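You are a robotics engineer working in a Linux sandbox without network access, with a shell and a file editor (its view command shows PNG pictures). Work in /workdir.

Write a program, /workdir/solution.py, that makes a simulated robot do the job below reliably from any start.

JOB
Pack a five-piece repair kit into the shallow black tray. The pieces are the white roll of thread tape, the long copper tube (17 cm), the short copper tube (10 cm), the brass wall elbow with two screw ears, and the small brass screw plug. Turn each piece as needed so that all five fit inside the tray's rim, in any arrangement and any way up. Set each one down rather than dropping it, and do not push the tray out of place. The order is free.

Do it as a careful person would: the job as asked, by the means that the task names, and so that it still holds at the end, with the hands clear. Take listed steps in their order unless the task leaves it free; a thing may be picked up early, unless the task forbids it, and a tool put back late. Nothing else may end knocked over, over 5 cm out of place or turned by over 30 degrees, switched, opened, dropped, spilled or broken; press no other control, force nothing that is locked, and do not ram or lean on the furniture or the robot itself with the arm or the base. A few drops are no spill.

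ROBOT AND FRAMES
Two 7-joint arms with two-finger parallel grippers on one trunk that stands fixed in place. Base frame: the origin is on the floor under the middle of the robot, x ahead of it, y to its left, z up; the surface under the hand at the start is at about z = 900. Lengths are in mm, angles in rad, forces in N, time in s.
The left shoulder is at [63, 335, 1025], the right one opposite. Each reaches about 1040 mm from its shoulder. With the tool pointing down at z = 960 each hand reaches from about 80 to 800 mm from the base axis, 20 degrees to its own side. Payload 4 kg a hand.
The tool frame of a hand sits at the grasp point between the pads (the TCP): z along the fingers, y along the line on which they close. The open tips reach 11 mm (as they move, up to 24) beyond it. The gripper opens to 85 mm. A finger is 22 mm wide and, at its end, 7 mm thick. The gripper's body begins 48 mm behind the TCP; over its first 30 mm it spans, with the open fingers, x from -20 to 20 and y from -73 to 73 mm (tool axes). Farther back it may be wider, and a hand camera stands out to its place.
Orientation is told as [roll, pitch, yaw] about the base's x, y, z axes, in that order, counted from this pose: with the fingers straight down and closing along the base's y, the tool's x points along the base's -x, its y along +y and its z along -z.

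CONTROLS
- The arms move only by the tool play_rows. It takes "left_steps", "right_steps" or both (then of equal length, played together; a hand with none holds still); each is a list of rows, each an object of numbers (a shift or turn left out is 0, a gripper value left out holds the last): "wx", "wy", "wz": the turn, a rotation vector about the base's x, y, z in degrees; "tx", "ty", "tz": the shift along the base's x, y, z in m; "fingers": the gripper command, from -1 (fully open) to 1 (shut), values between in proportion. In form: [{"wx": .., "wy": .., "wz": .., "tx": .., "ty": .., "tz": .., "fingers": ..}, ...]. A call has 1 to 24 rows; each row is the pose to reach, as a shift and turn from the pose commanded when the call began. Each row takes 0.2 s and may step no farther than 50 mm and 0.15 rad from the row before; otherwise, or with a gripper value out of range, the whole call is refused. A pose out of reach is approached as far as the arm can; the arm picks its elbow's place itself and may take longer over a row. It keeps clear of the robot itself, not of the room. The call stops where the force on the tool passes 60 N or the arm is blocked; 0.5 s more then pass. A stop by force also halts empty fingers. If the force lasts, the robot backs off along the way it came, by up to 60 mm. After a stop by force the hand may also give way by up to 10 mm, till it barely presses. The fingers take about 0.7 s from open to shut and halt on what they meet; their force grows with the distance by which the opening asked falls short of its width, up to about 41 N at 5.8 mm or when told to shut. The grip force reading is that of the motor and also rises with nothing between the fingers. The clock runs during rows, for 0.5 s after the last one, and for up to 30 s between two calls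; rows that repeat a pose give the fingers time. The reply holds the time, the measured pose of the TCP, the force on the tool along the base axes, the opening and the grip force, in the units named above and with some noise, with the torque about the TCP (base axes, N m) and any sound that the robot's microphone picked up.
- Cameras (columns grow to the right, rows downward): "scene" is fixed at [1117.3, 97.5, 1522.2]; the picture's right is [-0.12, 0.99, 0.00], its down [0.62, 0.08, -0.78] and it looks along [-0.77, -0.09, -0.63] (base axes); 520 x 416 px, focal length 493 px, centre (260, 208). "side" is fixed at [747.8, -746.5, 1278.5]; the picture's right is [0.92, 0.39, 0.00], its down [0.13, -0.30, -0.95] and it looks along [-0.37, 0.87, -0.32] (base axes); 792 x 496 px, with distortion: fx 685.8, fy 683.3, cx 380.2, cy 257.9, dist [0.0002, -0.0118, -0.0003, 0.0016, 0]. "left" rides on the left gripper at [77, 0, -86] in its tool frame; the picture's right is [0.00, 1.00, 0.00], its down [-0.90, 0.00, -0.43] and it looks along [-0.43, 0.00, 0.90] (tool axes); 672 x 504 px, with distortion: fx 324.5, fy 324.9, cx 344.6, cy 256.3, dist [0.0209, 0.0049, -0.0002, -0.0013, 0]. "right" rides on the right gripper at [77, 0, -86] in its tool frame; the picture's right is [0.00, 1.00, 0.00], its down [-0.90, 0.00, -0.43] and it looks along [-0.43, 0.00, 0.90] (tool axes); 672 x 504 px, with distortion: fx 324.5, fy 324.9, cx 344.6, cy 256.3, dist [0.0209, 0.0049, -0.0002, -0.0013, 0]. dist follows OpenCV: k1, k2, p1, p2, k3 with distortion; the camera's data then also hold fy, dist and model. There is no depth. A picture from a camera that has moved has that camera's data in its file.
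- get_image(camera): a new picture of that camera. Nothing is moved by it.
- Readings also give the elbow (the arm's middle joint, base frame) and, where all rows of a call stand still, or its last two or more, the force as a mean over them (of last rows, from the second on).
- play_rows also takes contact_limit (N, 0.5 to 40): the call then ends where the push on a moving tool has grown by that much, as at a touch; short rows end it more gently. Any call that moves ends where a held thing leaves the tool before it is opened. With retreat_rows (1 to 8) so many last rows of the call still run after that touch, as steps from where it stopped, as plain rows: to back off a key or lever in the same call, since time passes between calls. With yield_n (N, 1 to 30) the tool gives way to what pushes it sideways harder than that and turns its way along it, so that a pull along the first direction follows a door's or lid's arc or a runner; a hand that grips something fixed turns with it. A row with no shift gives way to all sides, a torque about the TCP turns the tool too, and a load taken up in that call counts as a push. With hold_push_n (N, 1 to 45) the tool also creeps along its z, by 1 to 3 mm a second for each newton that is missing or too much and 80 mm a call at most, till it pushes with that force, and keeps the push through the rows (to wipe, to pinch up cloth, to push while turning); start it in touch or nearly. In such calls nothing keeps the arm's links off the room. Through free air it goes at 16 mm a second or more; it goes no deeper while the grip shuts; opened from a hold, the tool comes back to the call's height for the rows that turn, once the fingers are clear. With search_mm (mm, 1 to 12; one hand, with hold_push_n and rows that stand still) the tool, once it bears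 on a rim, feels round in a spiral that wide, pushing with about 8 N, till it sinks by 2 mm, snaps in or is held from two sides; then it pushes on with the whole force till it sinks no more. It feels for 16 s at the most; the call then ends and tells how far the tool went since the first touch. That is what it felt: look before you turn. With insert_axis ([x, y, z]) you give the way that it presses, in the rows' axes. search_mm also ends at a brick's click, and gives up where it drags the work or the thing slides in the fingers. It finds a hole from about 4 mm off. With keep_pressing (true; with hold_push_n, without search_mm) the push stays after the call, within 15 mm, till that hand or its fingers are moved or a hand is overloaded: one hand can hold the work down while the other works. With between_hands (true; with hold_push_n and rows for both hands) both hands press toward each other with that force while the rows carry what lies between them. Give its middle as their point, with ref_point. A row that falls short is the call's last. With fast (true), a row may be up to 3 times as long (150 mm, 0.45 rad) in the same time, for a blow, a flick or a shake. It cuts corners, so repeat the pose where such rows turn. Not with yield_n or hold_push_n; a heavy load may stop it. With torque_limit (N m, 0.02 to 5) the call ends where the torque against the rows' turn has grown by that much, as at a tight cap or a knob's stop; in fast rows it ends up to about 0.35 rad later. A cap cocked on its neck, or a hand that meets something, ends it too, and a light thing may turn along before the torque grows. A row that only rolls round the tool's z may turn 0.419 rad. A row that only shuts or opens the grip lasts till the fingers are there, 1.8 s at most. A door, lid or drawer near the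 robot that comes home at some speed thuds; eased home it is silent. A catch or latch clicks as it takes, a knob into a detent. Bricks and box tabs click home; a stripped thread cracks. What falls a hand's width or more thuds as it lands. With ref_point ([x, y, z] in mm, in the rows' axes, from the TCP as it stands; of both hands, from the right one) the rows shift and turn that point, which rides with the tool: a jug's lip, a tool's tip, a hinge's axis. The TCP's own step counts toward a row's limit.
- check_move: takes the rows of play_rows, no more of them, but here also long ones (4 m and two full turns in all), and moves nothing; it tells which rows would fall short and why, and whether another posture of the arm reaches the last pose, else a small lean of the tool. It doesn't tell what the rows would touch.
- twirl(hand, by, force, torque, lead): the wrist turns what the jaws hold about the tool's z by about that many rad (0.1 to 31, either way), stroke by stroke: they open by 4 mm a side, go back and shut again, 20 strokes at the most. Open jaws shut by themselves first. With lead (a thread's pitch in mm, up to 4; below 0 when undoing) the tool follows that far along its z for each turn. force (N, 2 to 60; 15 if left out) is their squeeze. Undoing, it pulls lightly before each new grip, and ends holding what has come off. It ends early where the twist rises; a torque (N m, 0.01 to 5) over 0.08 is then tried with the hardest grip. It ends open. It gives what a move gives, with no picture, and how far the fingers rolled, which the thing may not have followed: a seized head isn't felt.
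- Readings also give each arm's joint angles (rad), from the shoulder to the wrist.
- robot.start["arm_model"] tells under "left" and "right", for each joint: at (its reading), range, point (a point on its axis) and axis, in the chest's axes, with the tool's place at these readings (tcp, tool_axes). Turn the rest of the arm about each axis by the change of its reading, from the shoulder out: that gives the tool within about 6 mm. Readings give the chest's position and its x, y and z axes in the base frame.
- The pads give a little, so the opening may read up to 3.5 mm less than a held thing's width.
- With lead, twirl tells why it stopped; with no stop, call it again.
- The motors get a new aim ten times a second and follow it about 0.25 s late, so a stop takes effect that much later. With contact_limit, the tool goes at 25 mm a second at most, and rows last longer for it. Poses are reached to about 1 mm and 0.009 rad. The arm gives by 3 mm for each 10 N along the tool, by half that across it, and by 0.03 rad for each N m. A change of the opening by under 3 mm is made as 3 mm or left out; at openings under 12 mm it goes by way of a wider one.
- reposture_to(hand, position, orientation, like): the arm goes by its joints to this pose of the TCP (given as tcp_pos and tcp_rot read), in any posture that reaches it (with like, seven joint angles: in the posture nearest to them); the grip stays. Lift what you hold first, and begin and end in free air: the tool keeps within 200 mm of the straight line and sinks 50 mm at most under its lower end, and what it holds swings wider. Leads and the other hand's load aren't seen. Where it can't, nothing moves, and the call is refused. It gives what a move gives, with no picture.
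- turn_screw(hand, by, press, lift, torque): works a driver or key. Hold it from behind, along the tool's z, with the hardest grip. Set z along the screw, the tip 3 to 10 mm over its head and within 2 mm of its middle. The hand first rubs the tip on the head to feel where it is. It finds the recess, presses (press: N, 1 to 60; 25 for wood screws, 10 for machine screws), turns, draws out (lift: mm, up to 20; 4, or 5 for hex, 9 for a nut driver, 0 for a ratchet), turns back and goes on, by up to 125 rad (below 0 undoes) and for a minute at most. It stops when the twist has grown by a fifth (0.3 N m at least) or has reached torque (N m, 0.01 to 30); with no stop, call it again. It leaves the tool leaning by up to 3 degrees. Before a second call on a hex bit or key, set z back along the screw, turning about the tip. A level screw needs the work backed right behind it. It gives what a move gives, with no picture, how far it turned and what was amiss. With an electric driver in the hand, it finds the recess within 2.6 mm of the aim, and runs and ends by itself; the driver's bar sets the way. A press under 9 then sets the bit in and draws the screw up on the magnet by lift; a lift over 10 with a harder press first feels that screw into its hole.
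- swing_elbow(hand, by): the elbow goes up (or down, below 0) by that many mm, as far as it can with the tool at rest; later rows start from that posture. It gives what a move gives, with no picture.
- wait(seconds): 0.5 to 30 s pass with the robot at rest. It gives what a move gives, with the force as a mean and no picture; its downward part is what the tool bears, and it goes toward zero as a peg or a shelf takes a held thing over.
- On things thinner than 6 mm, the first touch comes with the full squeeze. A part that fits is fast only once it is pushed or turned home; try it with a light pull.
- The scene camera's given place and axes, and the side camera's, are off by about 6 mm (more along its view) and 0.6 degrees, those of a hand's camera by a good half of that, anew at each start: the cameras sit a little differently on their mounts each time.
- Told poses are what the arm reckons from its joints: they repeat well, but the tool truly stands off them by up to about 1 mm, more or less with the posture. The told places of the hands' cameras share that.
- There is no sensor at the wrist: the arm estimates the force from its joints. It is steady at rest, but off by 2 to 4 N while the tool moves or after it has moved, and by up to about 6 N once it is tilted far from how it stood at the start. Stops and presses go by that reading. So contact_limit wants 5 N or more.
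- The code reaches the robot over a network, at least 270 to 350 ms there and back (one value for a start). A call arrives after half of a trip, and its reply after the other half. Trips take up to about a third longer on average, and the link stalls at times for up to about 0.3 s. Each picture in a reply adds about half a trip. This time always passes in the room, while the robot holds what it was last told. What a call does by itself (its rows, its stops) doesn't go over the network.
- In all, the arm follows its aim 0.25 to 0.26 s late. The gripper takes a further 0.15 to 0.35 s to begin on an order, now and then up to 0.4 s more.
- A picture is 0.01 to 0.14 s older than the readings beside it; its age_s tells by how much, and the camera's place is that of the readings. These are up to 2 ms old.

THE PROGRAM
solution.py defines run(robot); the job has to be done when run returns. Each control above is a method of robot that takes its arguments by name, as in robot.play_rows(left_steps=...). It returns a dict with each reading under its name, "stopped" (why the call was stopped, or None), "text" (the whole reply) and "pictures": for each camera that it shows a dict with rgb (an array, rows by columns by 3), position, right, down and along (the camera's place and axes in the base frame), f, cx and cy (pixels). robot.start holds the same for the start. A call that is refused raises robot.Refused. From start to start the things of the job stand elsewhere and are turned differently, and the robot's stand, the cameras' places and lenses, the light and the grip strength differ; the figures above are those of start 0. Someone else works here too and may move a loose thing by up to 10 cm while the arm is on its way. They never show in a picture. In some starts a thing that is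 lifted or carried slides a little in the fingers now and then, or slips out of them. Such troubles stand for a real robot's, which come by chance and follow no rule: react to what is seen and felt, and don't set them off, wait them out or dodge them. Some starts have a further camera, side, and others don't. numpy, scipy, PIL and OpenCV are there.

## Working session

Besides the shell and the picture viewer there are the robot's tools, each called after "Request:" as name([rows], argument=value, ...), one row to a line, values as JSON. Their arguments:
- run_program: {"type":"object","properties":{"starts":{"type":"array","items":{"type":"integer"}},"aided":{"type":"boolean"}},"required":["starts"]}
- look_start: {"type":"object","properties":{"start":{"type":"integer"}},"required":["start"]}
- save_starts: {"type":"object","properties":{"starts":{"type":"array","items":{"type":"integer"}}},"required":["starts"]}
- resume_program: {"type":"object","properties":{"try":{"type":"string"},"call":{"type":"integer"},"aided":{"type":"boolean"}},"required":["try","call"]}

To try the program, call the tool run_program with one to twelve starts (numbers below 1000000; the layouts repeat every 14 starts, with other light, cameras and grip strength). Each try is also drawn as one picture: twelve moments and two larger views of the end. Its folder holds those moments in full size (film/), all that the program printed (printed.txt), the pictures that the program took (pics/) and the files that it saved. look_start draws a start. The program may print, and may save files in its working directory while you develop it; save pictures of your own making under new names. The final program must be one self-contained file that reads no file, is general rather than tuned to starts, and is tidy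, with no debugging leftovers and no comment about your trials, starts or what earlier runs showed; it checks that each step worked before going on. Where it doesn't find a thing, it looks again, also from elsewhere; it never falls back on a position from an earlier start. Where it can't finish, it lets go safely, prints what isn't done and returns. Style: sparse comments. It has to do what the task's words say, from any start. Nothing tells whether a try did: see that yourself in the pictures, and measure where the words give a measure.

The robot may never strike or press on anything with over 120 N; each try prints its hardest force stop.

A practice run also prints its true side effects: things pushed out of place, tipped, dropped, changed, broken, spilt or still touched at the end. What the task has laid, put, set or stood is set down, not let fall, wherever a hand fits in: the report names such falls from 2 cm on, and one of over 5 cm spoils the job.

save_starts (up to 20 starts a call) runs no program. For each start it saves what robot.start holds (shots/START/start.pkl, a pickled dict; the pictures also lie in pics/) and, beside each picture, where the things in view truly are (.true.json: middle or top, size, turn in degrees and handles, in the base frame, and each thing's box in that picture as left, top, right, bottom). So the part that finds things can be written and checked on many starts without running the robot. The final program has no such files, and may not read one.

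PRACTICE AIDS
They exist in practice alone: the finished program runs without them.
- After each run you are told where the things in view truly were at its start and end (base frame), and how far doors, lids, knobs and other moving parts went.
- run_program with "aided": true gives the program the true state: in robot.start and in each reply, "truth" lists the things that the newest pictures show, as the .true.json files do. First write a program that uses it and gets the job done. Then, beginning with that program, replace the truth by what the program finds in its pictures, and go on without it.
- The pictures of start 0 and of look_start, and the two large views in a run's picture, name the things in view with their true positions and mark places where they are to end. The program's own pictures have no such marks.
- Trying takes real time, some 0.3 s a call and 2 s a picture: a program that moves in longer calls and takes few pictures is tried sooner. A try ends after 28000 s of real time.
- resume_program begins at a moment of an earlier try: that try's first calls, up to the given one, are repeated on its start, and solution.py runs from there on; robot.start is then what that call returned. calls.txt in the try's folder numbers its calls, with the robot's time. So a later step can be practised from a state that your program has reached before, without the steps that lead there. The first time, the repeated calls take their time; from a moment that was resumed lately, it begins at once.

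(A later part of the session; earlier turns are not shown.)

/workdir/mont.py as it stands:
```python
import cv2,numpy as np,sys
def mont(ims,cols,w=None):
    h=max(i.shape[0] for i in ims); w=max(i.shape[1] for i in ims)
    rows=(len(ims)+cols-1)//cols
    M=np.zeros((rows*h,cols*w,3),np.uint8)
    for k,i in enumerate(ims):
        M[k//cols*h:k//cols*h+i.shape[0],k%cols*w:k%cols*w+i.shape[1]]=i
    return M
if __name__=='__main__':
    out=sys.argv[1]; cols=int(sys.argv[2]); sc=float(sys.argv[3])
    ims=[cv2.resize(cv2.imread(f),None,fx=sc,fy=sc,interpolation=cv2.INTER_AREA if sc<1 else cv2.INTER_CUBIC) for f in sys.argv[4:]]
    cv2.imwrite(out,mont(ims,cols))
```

View /workdir/pics/m1.png

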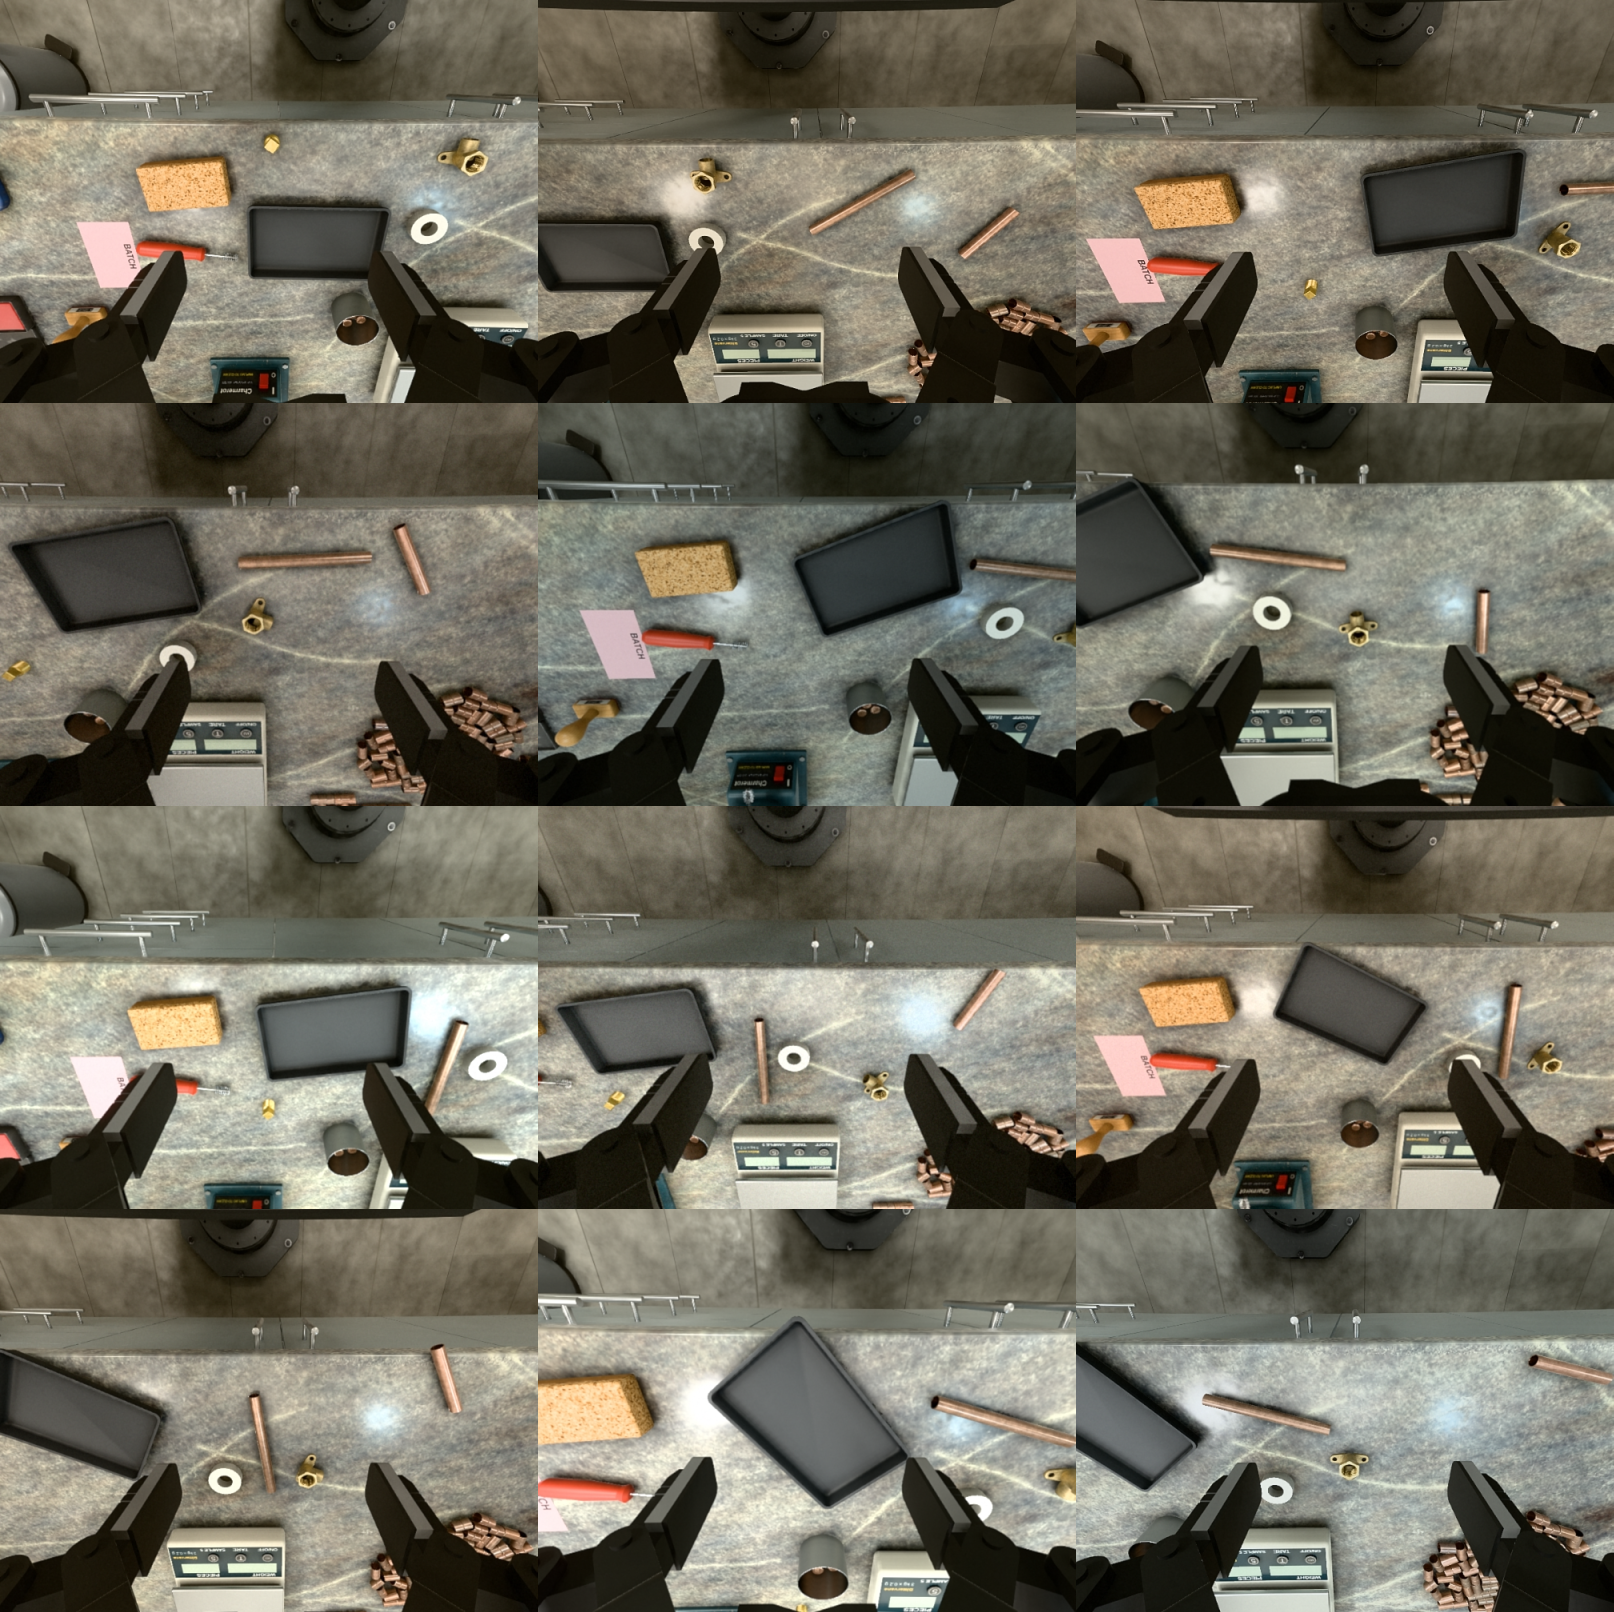

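```bash
cd /workdir; cat > solution.py <<'E'
import numpy as np, time, pickle, os
from scipy.spatial.transform import Rotation as Rot
R0=np.diag([-1.,1,-1])
def run(robot):
    st=[robot.start]
    print(os.getcwd(), [a for a in dir(robot) if a[0]!='_'])
    def pose(h):
        s=st[0]; return np.array(s[h+'_tcp_pos']), Rot.from_euler('xyz',s[h+'_tcp_rot'])
    def go(h,p,yaw=0,fingers=None,pitch=0):
        p0,r0=pose(h); d=(np.array(p)-p0); w=(Rot.from_euler('xyz',[0,pitch,yaw])*r0.inv()).as_rotvec()
        n=int(max(np.linalg.norm(d)/40,np.linalg.norm(w)/0.13))+1
        rows=[]
        for k in range(1,n+1):
            a=k/n; r=dict(zip(['tx','ty','tz','wx','wy','wz'],map(float,[*(d*a/1000),*np.degrees(w*a)])))
            if fingers is not None: r['fingers']=fingers
            rows.append(r)
        t=time.time(); c=robot.check_move(**{h+'_steps':rows}); print('check',time.time()-t,c['text'] if len(st)<3 else '', list(c))
        t=time.time(); s=robot.play_rows(**{h+'_steps':rows}); st[0]=s; st.append(1)
        print('move',time.time()-t,list(s.get('pictures',{})),s['stopped'],s[h+'_tcp_pos'],s[h+'_tcp_rot'],s[h+'_joint angles'],s[h+'_finger_gap'],s[h+'_wrist_force'],s['time'])
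        if len(st)<3: print(s['text'])
    def pic(h):
        t=time.time(); s=robot.get_image(camera=h); print('pic',time.time()-t,list(s))
    T={t['name']:t for t in robot.start['truth']}
    e=np.array(T['hex brass wall elbow']['centre'])
    go('left',[e[0],e[1],1050]); pic('left')
    go('left',[e[0]+20,e[1],960]); pic('left')
    go('left',[e[0],e[1]+20,960],1.5); pic('left')
    go('left',[e[0]-20,e[1],960],3.0); pic('left')
    go('left',[e[0]-20,e[1],1100],2.0,fingers=1); pic('left')
    go('left',[450,300,1150],0,fingers=0); pic('left');pic('side')
    e=np.array(T['brass test plug']['centre'])
    go('right',[e[0],e[1],1050]); pic('right')
    go('right',[e[0]+20,e[1],960]); pic('right')
    go('right',[e[0],e[1],960],-1.5); pic('right');pic('side')
    go('right',[e[0],e[1],1100],-1.5,fingers=1); pic('right');pic('side')
    go('right',[500,-350,1200],-2.9,fingers=1); pic('right');pic('side')
E
```

```text
(no output)
```

Request:
run_program(starts=[2], aided=true)

```text
start 2: the program ran to its end; ended at 42 s after 37 calls; force stops 0; side effects: none; picture: runs/002_start2/film.png
truly, at the start (base frame, mm): roll of thread tape middle [566.0, 67.0, 907.0], turned 118.0 degrees; tube tray top [437.0, 7.0, 904.0], turned 99.0 degrees; long copper tube middle [413.0, 255.0, 908.0], turned -88.0 degrees; short copper tube middle [414.0, 396.0, 908.0], turned 31.0 degrees; hex brass wall elbow middle [498.0, 192.0, 916.0], turned 156.0 degrees; brass test plug middle [587.0, -181.0, 913.0], turned -141.0 degrees; tube tray middle [437.0, 7.0, 911.0], turned 99.0 degrees; sanding block middle [430.0, -330.0, 915.0], turned -85.0 degrees; scale power key middle [685.0, 170.0, 947.0], slid to -0.0 (shut 0.0, open 2.0); tare key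 middle [685.0, 125.0, 947.0], slid to -0.0 (shut 0.0, open 2.0); new copper end cap middle [650.0, -81.0, 911.0], turned 110.0 degrees; sample key middle [685.0, 78.0, 947.0], slid to -0.0 (shut 0.0, open 2.0); new copper end cap middle [658.0, -59.0, 911.0], turned 60.0 degrees; hand cup brush middle [545.0, -343.0, 912.0], turned 82.0 degrees; tin of end caps middle [670.0, -75.0, 925.0], turned -90.0 degrees; new copper end cap middle [670.0, -96.0, 911.0], turned -90.0 degrees
truly, at the end (base frame, mm): roll of thread tape middle [566.0, 67.0, 907.0], turned 118.0 degrees; tube tray top [437.0, 7.0, 904.0], turned 99.0 degrees; long copper tube middle [413.0, 255.0, 908.0], turned -88.0 degrees; short copper tube middle [414.0, 396.0, 908.0], turned 31.0 degrees; hex brass wall elbow middle [498.0, 192.0, 916.0], turned 156.0 degrees; brass test plug middle [587.0, -181.0, 913.0], turned -141.0 degrees; hand cup brush middle [545.0, -343.0, 912.0], turned 82.0 degrees; sanding block middle [430.0, -330.0, 915.0], turned -85.0 degrees; batch card middle [560.0, -470.0, 900.0], turned 0.0 degrees; brusher spindle brush middle [771.0, -260.0, 1025.0], turned to 0.0 degrees (shut 0.0, open 360.0); scale power key middle [685.0, 170.0, 947.0], slid to -0.0 (shut 0.0, open 2.0); tare key middle [685.0, 125.0, 947.0], slid to -0.0 (shut 0.0, open 2.0); copper coupling middle [675.0, 456.0, 909.0], turned -90.0 degrees; copper coupling middle [711.0, 406.0, 909.0], turned -93.0 degrees; copper coupling middle [673.0, 479.0, 909.0], turned 178.0 degrees; copper coupling middle [697.0, 452.0, 909.0], turned -71.0 degrees
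truly, parts that move: scale power key slides from 0 (shut) to 2 (open) mm: -0 at the start, -0 to -0 on the way, -0 at the end; tare key slides from 0 (shut) to 2 (open) mm: -0 at the start, -0 to -0 on the way, -0 at the end; sample key slides from 0 (shut) to 2 (open) mm: -0 at the start, -0 to -0 on the way, -0 at the end; brusher spindle brush turns from 0 (shut) to 360 (open) degrees: 0 at the start, 0 to 0 on the way, 0 at the end; brusher switch turns from -11 (shut) to 11 (open) degrees: -11 at the start, -11 to -11 on the way, -11 at the end
  ['stopped', 'text', 'every row is in reach', 'truth', 'pictures']
move 2.7155468463897705 [] None [477.8, 191.3, 1100.5] [-0.007, 0.002, 1.999] [0.241, 0.305, -0.113, 1.321, 0.037, 1.51, 0.792] 0.0 [-0.3, 0.5, 0.5] 16.3
pic 1.4582741260528564 ['stopped', 'text', 'taken', 'truth', 'pictures']
check 0.7115845680236816  ['stopped', 'text', 'every row is in reach', 'truth', 'pictures']
move 3.7737369537353516 [] None [450.1, 300.7, 1149.3] [-0.002, -0.002, -0.004] [-0.204, 0.202, -0.36, 1.312, 0.07, 1.635, 3.002] 42.4 [-0.1, 1.2, -0.9] 21.2
pic 1.7907581329345703 ['stopped', 'text', 'taken', 'truth', 'pictures']
pic 1.4353818893432617 ['stopped', 'text', 'taken', 'truth', 'pictures']
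check 0.5138278007507324  ['stopped', 'text', 'every row is in reach', 'truth', 'pictures']
move 3.608560562133789 [] None [586.3, -180.2, 1049.9] [0.002, -0.002, 0.0] [0.314, 0.585, 0.08, 1.037, -0.045, 1.52, 2.897] 85.2 [0.2, -0.2, 2.5] 25.8
pic 1.5537285804748535 ['stopped', 'text', 'taken', 'truth', 'pictures']
check 0.6173782348632812  ['stopped', 'text', 'every row is in reach', 'truth', 'pictures']
move 1.874258041381836 [] None [607.5, -181.1, 961.4] [0.0, 0.002, 0.0] [0.291, 0.679, 0.058, 1.154, -0.038, 1.312, 2.904] 85.2 [1.8, 0.4, 1.7] 28.1
pic 1.3610751628875732 ['stopped', 'text', 'taken', 'truth', 'pictures']
check 0.6203646659851074  ['stopped', 'text', 'every row is in reach', 'truth', 'pictures']
move 3.191540479660034 [] None [587.3, -182.5, 958.5] [0.0, 0.002, -1.503] [0.497, 0.648, 0.421, 1.264, -0.262, 1.283, 1.56] 85.2 [1.0, -0.4, 0.0] 33.1
pic 1.7071406841278076 ['stopped', 'text', 'taken', 'truth', 'pictures']
pic 1.4742920398712158 ['stopped', 'text', 'taken', 'truth', 'pictures']
check 0.6390185356140137  ['stopped', 'text', 'every row is in reach', 'truth', 'pictures']
move 1.9952430725097656 [] None [586.8, -180.3, 1100.6] [-0.002, 0.002, -1.496] [0.463, 0.606, 0.436, 0.871, -0.246, 1.707, 1.515] 0.0 [-0.4, 0.8, 0.6] 36.4
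pic 1.465618371963501 ['stopped', 'text', 'taken', 'truth', 'pictures']
pic 1.5935664176940918 ['stopped', 'text', 'taken', 'truth', 'pictures']
check 0.6823477745056152  ['stopped', 'text', 'every row is in reach', 'truth', 'pictures']
move 3.4461259841918945 [] None [500.0, -350.2, 1199.7] [-0.004, -0.004, -2.901] [0.382, 0.38, 0.778, 0.969, -0.279, 1.888, 0.513] 0.0 [1.3, 0.0, 2.5] 41.1
pic 1.9493029117584229 ['stopped', 'text', 'taken', 'truth', 'pictures']
pic 1.4872238636016846 ['stopped', 'text', 'taken', 'truth', 'pictures']
```

```bash
cd /workdir; ls runs/002_start2 runs/002_start2/pics; head -50 runs/002_start2/printed.txt | cut -c1-300; head -8 runs/002_start2/calls.txt | cut -c1-200; cat runs/002_start2/pics/*_left.json | tail -c 400
```

```text
runs/002_start2:
calls.txt
film
film.png
pics
printed.txt
solution.py

runs/002_start2/pics:
000_left.json
000_left.png
000_right.json
000_right.png
000_scene.json
000_scene.png
000_side.json
000_side.png
003_left.json
003_left.png
006_left.json
006_left.png
010_left.json
010_left.png
014_left.json
014_left.png
017_left.json
017_left.png
021_left.json
021_left.png
022_side.json
022_side.png
025_right.json
025_right.png
029_right.json
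029_right.png
033_right.json
033_right.png
034_side.json
034_side.png
037_right.json
037_right.png
038_side.json
038_side.png
042_right.json
042_right.png
043_side.json
043_side.png
/workdir/runs/002_start2 ['Refused', 'start']
check 0.5466396808624268 every row is in reach ['stopped', 'text', 'every row is in reach', 'truth', 'pictures']
move 1.939161777496338 [] None [498.2, 191.6, 1049.4] [0.0, 0.0, 0.0] [-0.086, 0.433, -0.609, 1.375, 0.246, 1.408, 2.623] 85.2 [-0.2, 0.1, -0.3] 2.1
time: 2.1
left_tcp_pos: [498.2, 191.6, 1049.4]
left_tcp_rot: [0.0, 0.0, 0.0]
left_wrist_force: [-0.2, 0.1, -0.3]
left_wrist_torque: [-0.09, -0.13, 0.05]
left_finger_gap: 85.2
left_finger_force: 0.1
left_joint angles: [-0.086, 0.433, -0.609, 1.375, 0.246, 1.408, 2.623]
left_elbow: [231.9, 351.0, 1408.1]
right_tcp_pos: [358.4, -113.4, 1153.7]
right_tcp_rot: [0.002, -0.002, 0.0]
right_wrist_force: [-1.1, -0.1, 1.6]
right_wrist_torque: [-0.01, -0.12, 0.05]
right_finger_gap: 85.2
right_finger_force: 0.0
right_joint angles: [0.606, 0.131, -0.021, 1.372, 0.002, 1.637, 2.515]
right_elbow: [107.9, -302.7, 1441.9]
left joints allow a turn about the tool's z of: [1.047, -6.109]
chest position: [0.1, -0.1, 1024.8]
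chest axes: [[1.0, -0.0001, 0.0], [0.0001, 1.0, 0.0], [0.0, 0.0, 1.0]]
pic 1.7350468635559082 ['stopped', 'text', 'taken', 'truth', 'pictures']
check 0.5361216068267822 every row is in reach ['stopped', 'text', 'every row is in reach', 'truth', 'pictures']
move 1.5454726219177246 [] None [517.7, 192.1, 960.8] [0.0, 0.0, 0.0] [-0.073, 0.543, -0.578, 1.506, 0.311, 1.185, 2.585] 85.2 [0.6, 1.1, 1.0] 4.4
pic 1.5871942043304443 ['stopped', 'text', 'taken', 'truth', 'pictures']
check 0.5368905067443848  ['stopped', 'text', 'every row is in reach', 'truth', 'pictures']
move 3.3702263832092285 [] None [497.6, 212.1, 959.8] [0.002, 0.002, 1.501] [0.099, 0.436, -0.234, 1.602, 0.108, 1.119, 1.281] 85.2 [-0.6, 0.1, -1.0] 8.6
pic 1.394573450088501 ['stopped', 'text', 'taken', 'truth', 'pictures']
check 0.5245442390441895  ['stopped', 'text', 'every row is in reach', 'truth', 'pictures']
move 3.1169416904449463 [] None [478.6, 192.8, 960.1] [0.002, -0.002, 3.0] [0.372, 0.393, 0.084, 1.655, -0.038, 1.098, -0.136] 85.2 [-1.4, 0.6, 0.0] 12.8
pic 1.8503680229187012 ['stopped', 'text', 'taken', 'truth', 'pictures']
check 0.6318023204803467  ['stopped', 'text', 'every row is in reach', 'truth', 'pictures']
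move 2.7155468463897705 [] None [477.8, 191.3, 1100.5] [-0.007, 0.002, 1.999] [0.241, 0.305, -0.113, 1.321, 0.037, 1.51, 0.792] 0.0 [-0.3, 0.5, 0.5] 16.3
pic 1.4582741260528564 ['stopped', 'text', 'taken', 'truth', 'pictures']
check 0.7115845680236816  ['stopped', 'text', 'every row is in reach', 'truth', 'pictures']
move 3.7737369537353516 [] None [450.1, 300.7, 1149.3] [-0.002, -0.002, -0.004] [-0.204, 0.202, -0.36, 1.312, 0.07, 1.635, 3.002] 42.4 [-0.1, 1.2, -0.9] 21.2
pic 1.7907581329345703 ['stopped', 'text', 'taken', 'truth', 'pictures']
pic 1.4353818893432617 ['stopped', 'text', 'taken', 'truth', 'pictures']
check 0.5138278007507324  ['stopped', 'text', 'every row is in reach', 'truth', 'pictures']
move 3.608560562133789 [] None [586.3, -180.2, 1049.9] [0.002, -0.002, 0.0] [0.314, 0.585, 0.08, 1.037, -0.045, 1.52, 2.897] 85.2 [0.2, -0.2, 2.5] 25.8
pic 1.5537285804748535 ['stopped', 'text', 'taken', 'truth', 'pictures']
check 0.6173782348632812  ['stopped', 'text', 'every row is in reach', 'truth', 'pictures']
move 1.874258041381836 [] None [607.5, -181.1, 961.4] [0.0, 0.002, 0.0] [0.291, 0.679, 0.058, 1.154, -0.038, 1.312, 2.904] 85.2 [1.8, 0.4, 1.7] 28.1
pic 1.3610751628875732 ['stopped', 'text', 'taken', 'truth', 'pictures']
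check 0.6203646659851074  ['stopped', 'text', 'every row is in reach', 'truth', 'pictures']
move 3.191540479660034 [] None [587.3, -182.5, 958.5] [0.0, 0.002, -1.503] [0.497, 0.648, 0.421, 1.264, -0.262, 1.283, 1.56] 85.2 [1.0, -0.4, 0.0] 33.1
pic 1.7071406841278076 ['stopped', 'text', 'taken', 'truth', 'pictures']
pic 1.4742920398712158 ['stopped', 'text', 'taken', 'truth', 'pictures']
1 0.2 s check_move
2 2.1 s play_rows
3 2.4 s get_image
4 3.0 s check_move
5 4.4 s play_rows
6 4.8 s get_image
7 5.3 s check_move
8 8.6 s play_rows
324.5, "cx": 344.6, "cy": 256.3, "fy": 324.9, "dist": [0.0209, 0.0049, -0.0002, -0.0013, 0], "model": "radial", "age_s": 0.043}{"position": [373.5, 300.6, 1235.0], "right": [0.001, 1.0, -0.0009], "down": [0.9025, -0.0004, 0.4307], "along": [0.4307, -0.0013, -0.9025], "f": 324.5, "cx": 344.6, "cy": 256.3, "fy": 324.9, "dist": [0.0209, 0.0049, -0.0002, -0.0013, 0], "model": "radial", "age_s": 0.035}
```

```bash
cd /workdir; python3 mont.py pics/m1.png 3 0.9 runs/002_start2/pics/{003,006,010,014,017,021}_left.png runs/002_start2/pics/{025,029,033,037,042}_right.png runs/002_start2/pics/034_side.png
```

```text
(no output)
```

View /workdir/pics/m1.png

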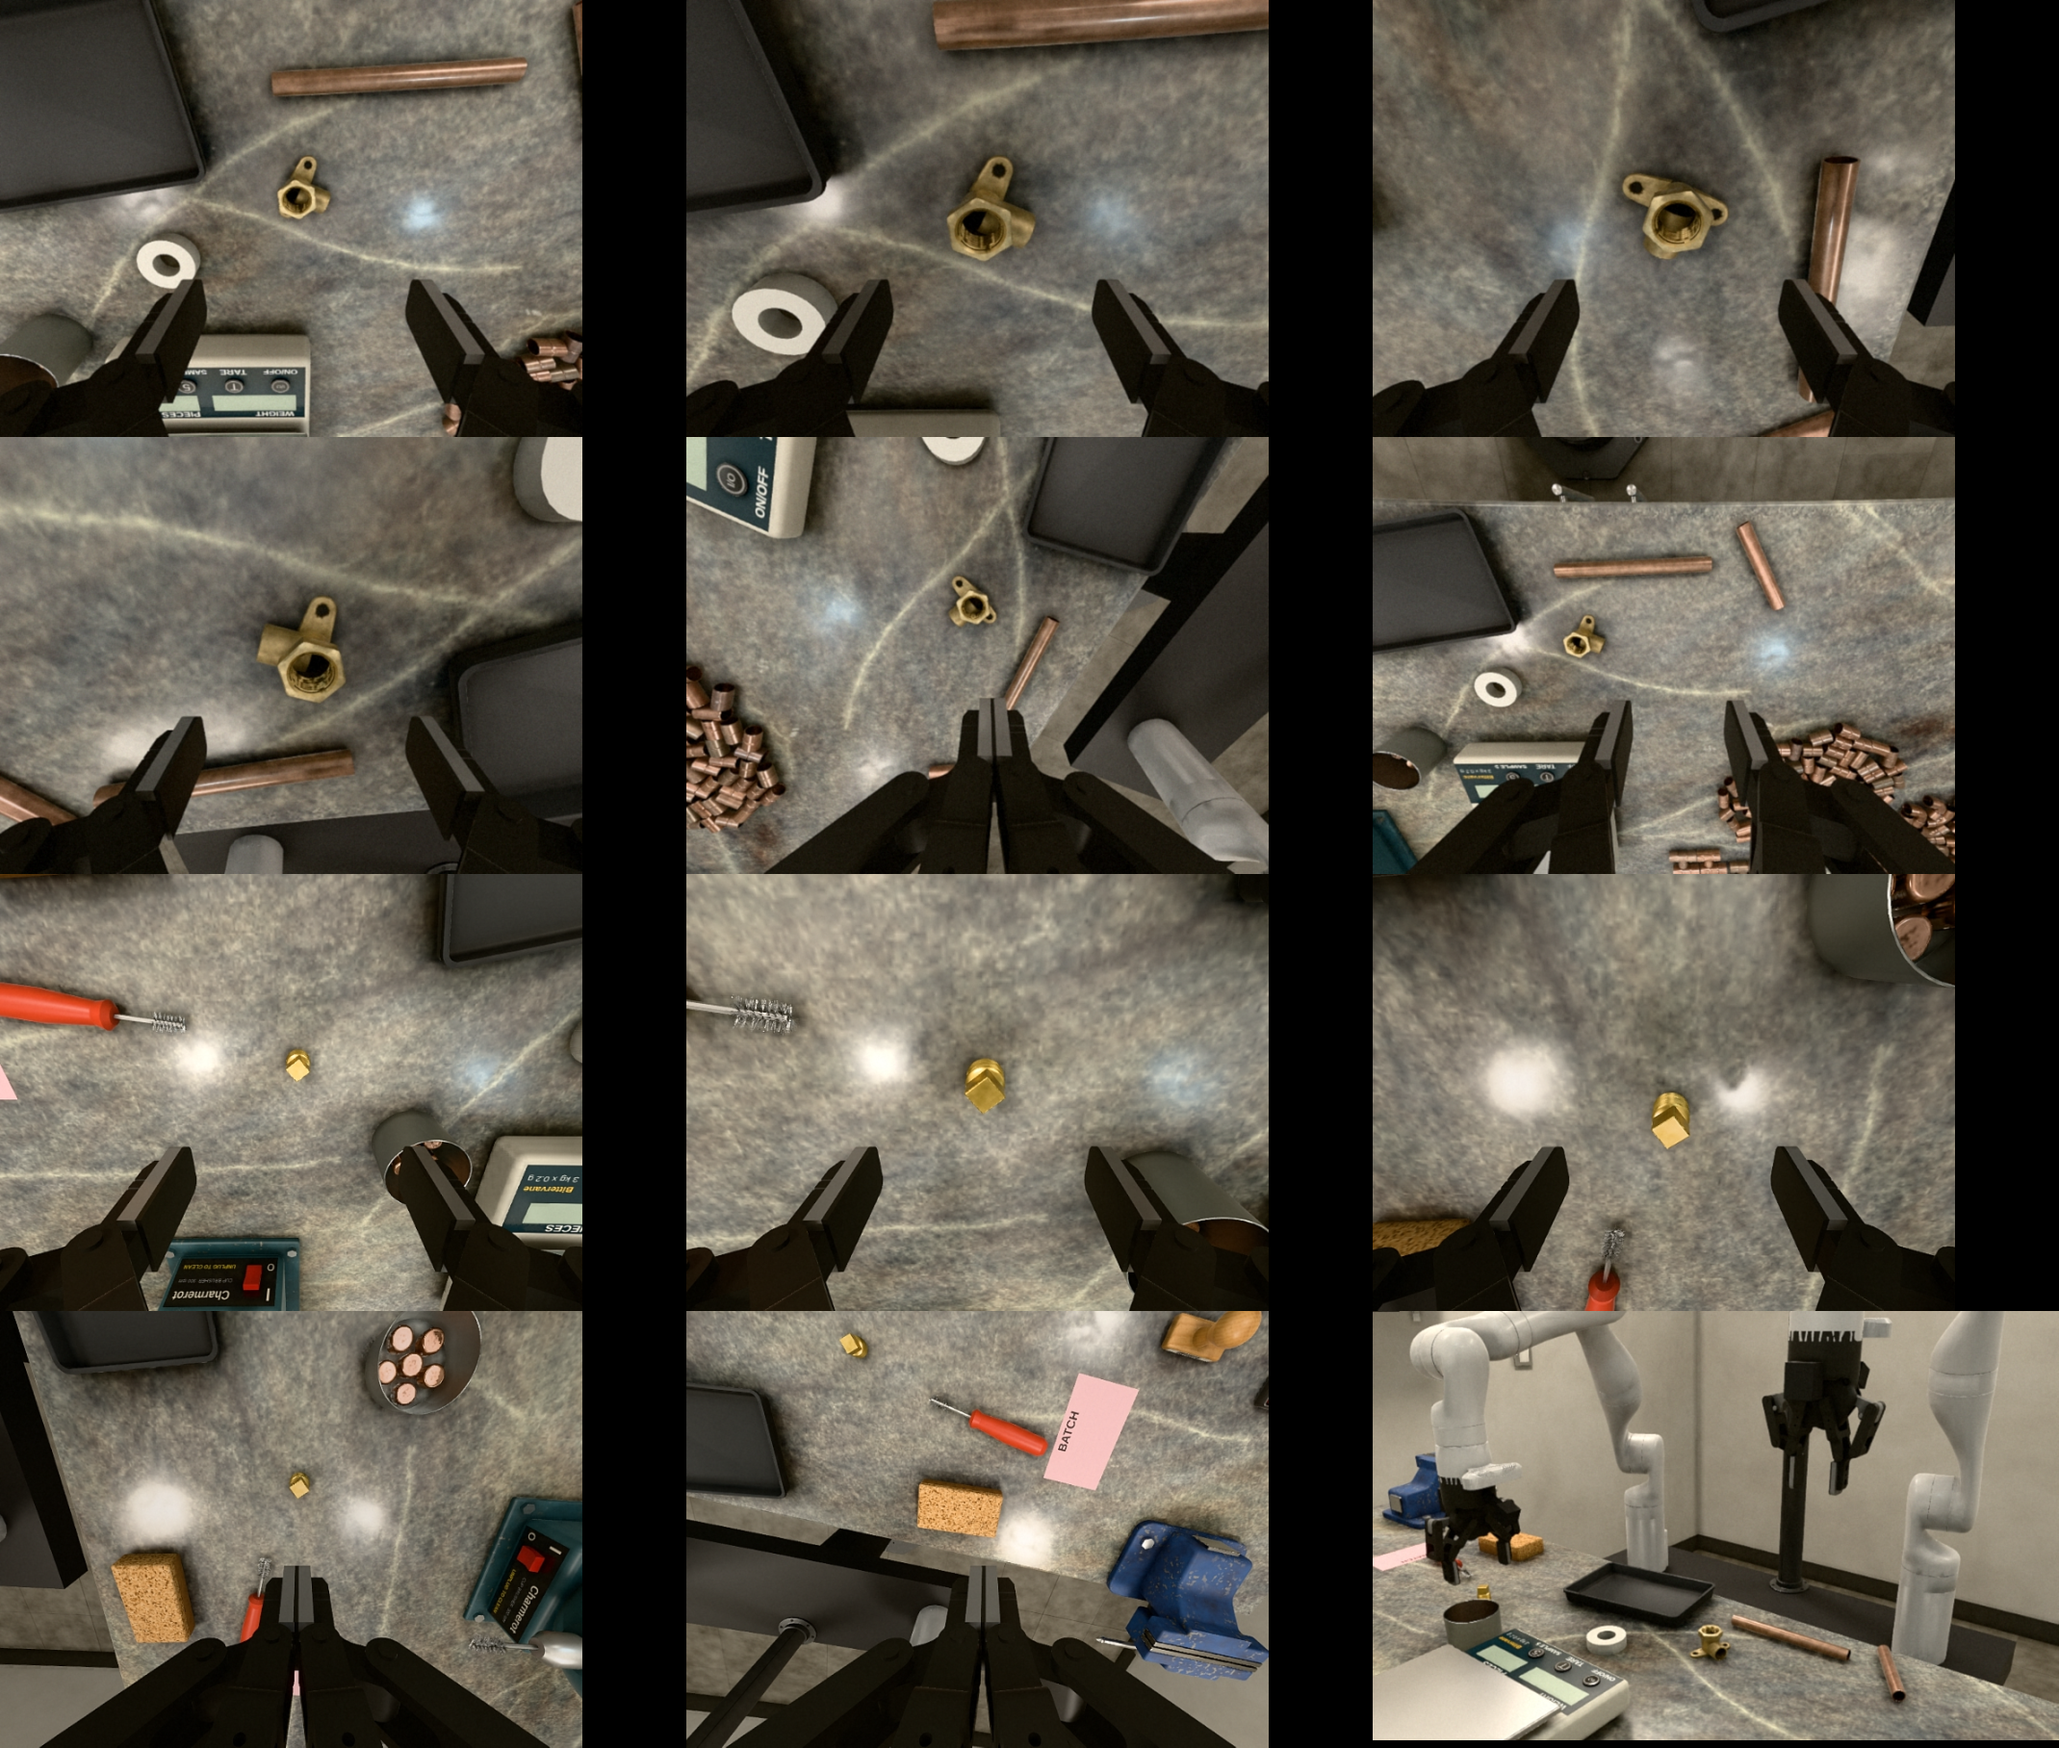

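```bash
cd /workdir; cat > xlib.py <<'E'
import numpy as np, time, pickle, os
from scipy.spatial.transform import Rotation as Rot
class H:
    def __init__(s,robot,name):
        s.r=robot; s.n=name; s.read(robot.start); s.cmd=np.r_[s.pos,s.rot[2],s.rot[1]]; s.R=Rot.from_euler('xyz',s.rot)
    def read(s,r):
        s.last=r; s.pos=np.array(r[s.n+'_tcp_pos']); s.rot=np.array(r[s.n+'_tcp_rot']); s.gap=r[s.n+'_finger_gap']; s.F=r[s.n+'_wrist_force']; s.q=r[s.n+'_joint angles']
    def rows(s,p,step=45,gap=None):
        p=np.array(p,float); d=p-s.cmd
        n=int(max(np.linalg.norm(d[:3])/step,np.linalg.norm(d[3:])/0.14))+1
        rows=[]
        for k in range(1,n+1):
            q=s.cmd+d*k/n; w=(Rot.from_euler('xyz',[0,q[4],q[3]])*s.R.inv()).as_rotvec()
            r=dict(zip(['tx','ty','tz','wx','wy','wz'],map(float,[*((q-s.cmd)[:3]/1000),*np.degrees(w)])))
            if gap is not None: r['fingers']=float(np.clip(1-gap/42.5,-1,1))
            rows.append(r)
        return rows
    def go(s,p,gap=None,step=45,**k):
        p=np.array(p,float); rows=s.rows(p,step,gap)
        if len(rows)>22:
            s.go((p+s.cmd)/2,gap,step,**k); return s.go(p,gap,step,**k)
        r=s.r.play_rows(**{s.n+'_steps':rows},**k); s.read(r); s.cmd=p; s.R=Rot.from_euler('xyz',[0,p[4],p[3]])
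        if r['stopped']: s.cmd[:3]=s.pos
        print(s.n,'go',np.round(p,2),'->',s.pos,s.rot,'gap',s.gap,r[s.n+'_finger_force'],'F',s.F,'q',s.q,r['stopped'],r['time'])
        return r
    def pic(s): return s.r.get_image(camera=s.n)
E
cp xlib.py solution.py; cat >> solution.py <<'E'
def run(robot):
    L,R=H(robot,'left'),H(robot,'right')
    # left camera looks at the right hand from the side
    R.go([450,-150,1130,0,0])
    L.go([450,170,1180,1.571,0]); L.go([450,130,1180,1.571,-0.5]); L.go([450,130,1200,1.571,-1.1]); L.pic()
    R.go([450,-150,1130,0,0],gap=20); R.go(R.cmd); L.pic()
    R.go([450,-150,1130,-1.571,0]); L.pic()
    R.go([450,-150,1130,-1.571,0],gap=85);  R.go(R.cmd); L.pic()
    R.go([450,-150,1130,-3.14,0],gap=50);  R.go(R.cmd); L.pic()
    R.go([450,-150,1130,-4.71,0],gap=50);  R.go(R.cmd); L.pic()
    L.go([450,350,1200,1.571,0])
    for g in (70,60,40,30,25,20,16,12,0):
        R.go(R.cmd,gap=g)
    R.go([500,-200,1000,-3.14,0])
    for g in (85,60,25):
        R.go([500,-200,935,-3.14,0],gap=g); R.go(R.cmd)
        r=R.go([500,-200,903,-3.14,0],step=1.6,contact_limit=5); print(r['text'])
        R.go(R.cmd); R.go(R.cmd+[0,0,1,0,0]); R.go(R.cmd+[0,0,1,0,0]); R.go(R.cmd+[0,0,1,0,0]); R.go(R.cmd+[0,0,1,0,0]);R.go(R.cmd+[0,0,5,0,0])
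    R.go([500,-200,1200,-3.14,0],gap=85)
    r=robot.check_move(right_steps=[dict(tx=.2),dict(tx=.23),dict(tx=.3)]); print(r)
    r=robot.check_move(right_steps=[dict(wz=-90),dict(wz=-180),dict(wz=-270)]); print(r)
    r=robot.check_move(right_steps=[dict(ty=.2),dict(ty=.4),dict(ty=.5)]); print(r)
    R.go([750,-300,1200,-3.14,0.45]); R.pic()
    r=R.go([900,-300,1200,-3.14,0.45]); print(r['text']); R.pic()
    r=R.go([700,-300,1200,-3.14,0.45]); R.pic()
E
```

```text
(no output)
```

Request:
run_program(starts=[2])

```text
start 2: the program ran to its end; ended at 101 s after 67 calls; force stops 0; side effects: none; picture: runs/003_start2/film.png
truly, at the start (base frame, mm): roll of thread tape middle [566.0, 67.0, 907.0], turned 118.0 degrees; tube tray top [437.0, 7.0, 904.0], turned 99.0 degrees; long copper tube middle [413.0, 255.0, 908.0], turned -88.0 degrees; short copper tube middle [414.0, 396.0, 908.0], turned 31.0 degrees; hex brass wall elbow middle [498.0, 192.0, 916.0], turned 156.0 degrees; brass test plug middle [587.0, -181.0, 913.0], turned -141.0 degrees; tube tray middle [437.0, 7.0, 911.0], turned 99.0 degrees; sanding block middle [430.0, -330.0, 915.0], turned -85.0 degrees; scale power key middle [685.0, 170.0, 947.0], slid to -0.0 (shut 0.0, open 2.0); tare key middle [685.0, 125.0, 947.0], slid to -0.0 (shut 0.0, open 2.0); new copper end cap middle [650.0, -81.0, 911.0], turned 110.0 degrees; sample key middle [685.0, 78.0, 947.0], slid to -0.0 (shut 0.0, open 2.0); new copper end cap middle [658.0, -59.0, 911.0], turned 60.0 degrees; hand cup brush middle [545.0, -343.0, 912.0], turned 82.0 degrees; tin of end caps middle [670.0, -75.0, 925.0], turned -90.0 degrees; new copper end cap middle [670.0, -96.0, 911.0], turned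 -90.0 degrees
truly, at the end (base frame, mm): roll of thread tape middle [566.0, 67.0, 907.0], turned 118.0 degrees; tube tray top [437.0, 7.0, 904.0], turned 99.0 degrees; long copper tube middle [413.0, 255.0, 908.0], turned -88.0 degrees; short copper tube middle [414.0, 396.0, 908.0], turned 31.0 degrees; hex brass wall elbow middle [498.0, 192.0, 916.0], turned 156.0 degrees; brass test plug middle [587.0, -181.0, 913.0], turned -141.0 degrees; brusher spindle brush middle [771.0, -260.0, 1025.0], turned to 0.0 degrees (shut 0.0, open 360.0); hand cup brush middle [545.0, -343.0, 912.0], turned 82.0 degrees; sanding block middle [430.0, -330.0, 915.0], turned -85.0 degrees; batch card middle [560.0, -470.0, 900.0], turned 0.0 degrees; brusher switch middle [816.0, -230.0, 940.0], turned to -11.0 degrees (shut -11.0, open 11.0); new copper end cap middle [670.0, -96.0, 911.0], turned -90.0 degrees; new copper end cap middle [650.0, -81.0, 911.0], turned 110.0 degrees; copper coupling middle [675.0, 456.0, 909.0], turned -90.0 degrees; tin of end caps middle [670.0, -75.0, 925.0], turned -90.0 degrees; new copper end cap middle [670.0, -75.0, 911.0], turned 160.0 degrees
truly, parts that move: scale power key slides from 0 (shut) to 2 (open) mm: -0 at the start, -0 to -0 on the way, -0 at the end; tare key slides from 0 (shut) to 2 (open) mm: -0 at the start, -0 to -0 on the way, -0 at the end; sample key slides from 0 (shut) to 2 (open) mm: -0 at the start, -0 to -0 on the way, -0 at the end; brusher spindle brush turns from 0 (shut) to 360 (open) degrees: 0 at the start, 0 to 0 on the way, 0 at the end; brusher switch turns from -11 (shut) to 11 (open) degrees: -11 at the start, -11 to -11 on the way, -11 at the end
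ort': 'row 1, 2, 3 (row 1: joint 6 at its end (1 is at the shoulder); short by 124.0 mm and 0.0 rad; no clear posture reaches the last pose from here)', 'pictures': {}}
{'stopped': None, 'text': 'right hand would fall short: row 3 (row 3: joint 6, 7 at its end (1 is at the shoulder); short by 2.0 mm and 1.431 rad; another posture of the arm reaches the last pose)', 'right hand would fall short': 'row 3 (row 3: joint 6, 7 at its end (1 is at the shoulder); short by 2.0 mm and 1.431 rad; another posture of the arm reaches the last pose)', 'pictures': {}}
{'stopped': None, 'text': 'right hand would fall short: row 1, 2, 3 (row 1: joint 6 at its end (1 is at the shoulder); short by 15.0 mm and 0.035 rad; no clear posture reaches the last pose from here)', 'right hand would fall short': 'row 1, 2, 3 (row 1: joint 6 at its end (1 is at the shoulder); short by 15.0 mm and 0.035 rad; no clear posture reaches the last pose from here)', 'pictures': {}}
right go [ 7.50e+02 -3.00e+02  1.20e+03 -3.14e+00  4.50e-01] -> [ 749.7 -301.  1200.6] [-2.000e-03  4.500e-01 -3.137e+00] gap 85.2 0.1 F [1.9, -0.9, 1.1] q [0.164, 0.703, 0.48, 0.452, -0.37, 1.574, 0.059] None 93.9
right go [ 9.00e+02 -3.00e+02  1.20e+03 -3.14e+00  4.50e-01] -> [ 775.3 -300.7 1199. ] [0.    0.455 3.14 ] gap 85.2 0.1 F [-0.6, -0.3, 2.8] q [0.061, 0.887, 0.52, 0.035, -0.487, 1.768, -0.033] None 96.2
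time: 96.2
left_tcp_pos: [449.6, 350.3, 1183.8]
left_tcp_rot: [-0.016, 0.52, 1.571]
left_wrist_force: [0.1, 0.9, 0.1]
left_wrist_torque: [-0.13, -0.08, 0.01]
left_finger_gap: 85.2
left_finger_force: 0.0
left_joint angles: [0.227, 0.339, 0.993, 1.267, -0.723, 1.986, 2.159]
left_elbow: [203.0, 306.2, 1419.9]
right_tcp_pos: [775.3, -300.7, 1199.0]
right_tcp_rot: [0.0, 0.455, 3.14]
right_wrist_force: [-0.6, -0.3, 2.8]
right_wrist_torque: [0.19, 0.13, 0.0]
right_finger_gap: 85.2
right_finger_force: 0.1
right_joint angles: [0.061, 0.887, 0.52, 0.035, -0.487, 1.768, -0.033]
right_elbow: [388.1, -316.2, 1287.9]
right hand out of reach, approached as far as the arm can: row 1 (row 1: joint 4 at its end (1 is at the shoulder); short by 12.0 mm and 0.0 rad)
right joints allow a turn about the tool's z of: [2.967, -2.967]
chest position: [0.1, -0.1, 1024.8]
chest axes: [[1.0, 0.0, 0.0], [0.0, 1.0, 0.0], [0.0, 0.0, 1.0]]
right go [ 7.00e+02 -3.00e+02  1.20e+03 -3.14e+00  4.50e-01] -> [ 576.3 -300.7 1198.9] [0.    0.455 3.14 ] gap 85.2 0.1 F [2.2, -0.1, 4.2] q [0.527, 0.171, 0.574, 1.302, -0.106, 1.239, 0.028] None 100.1
```

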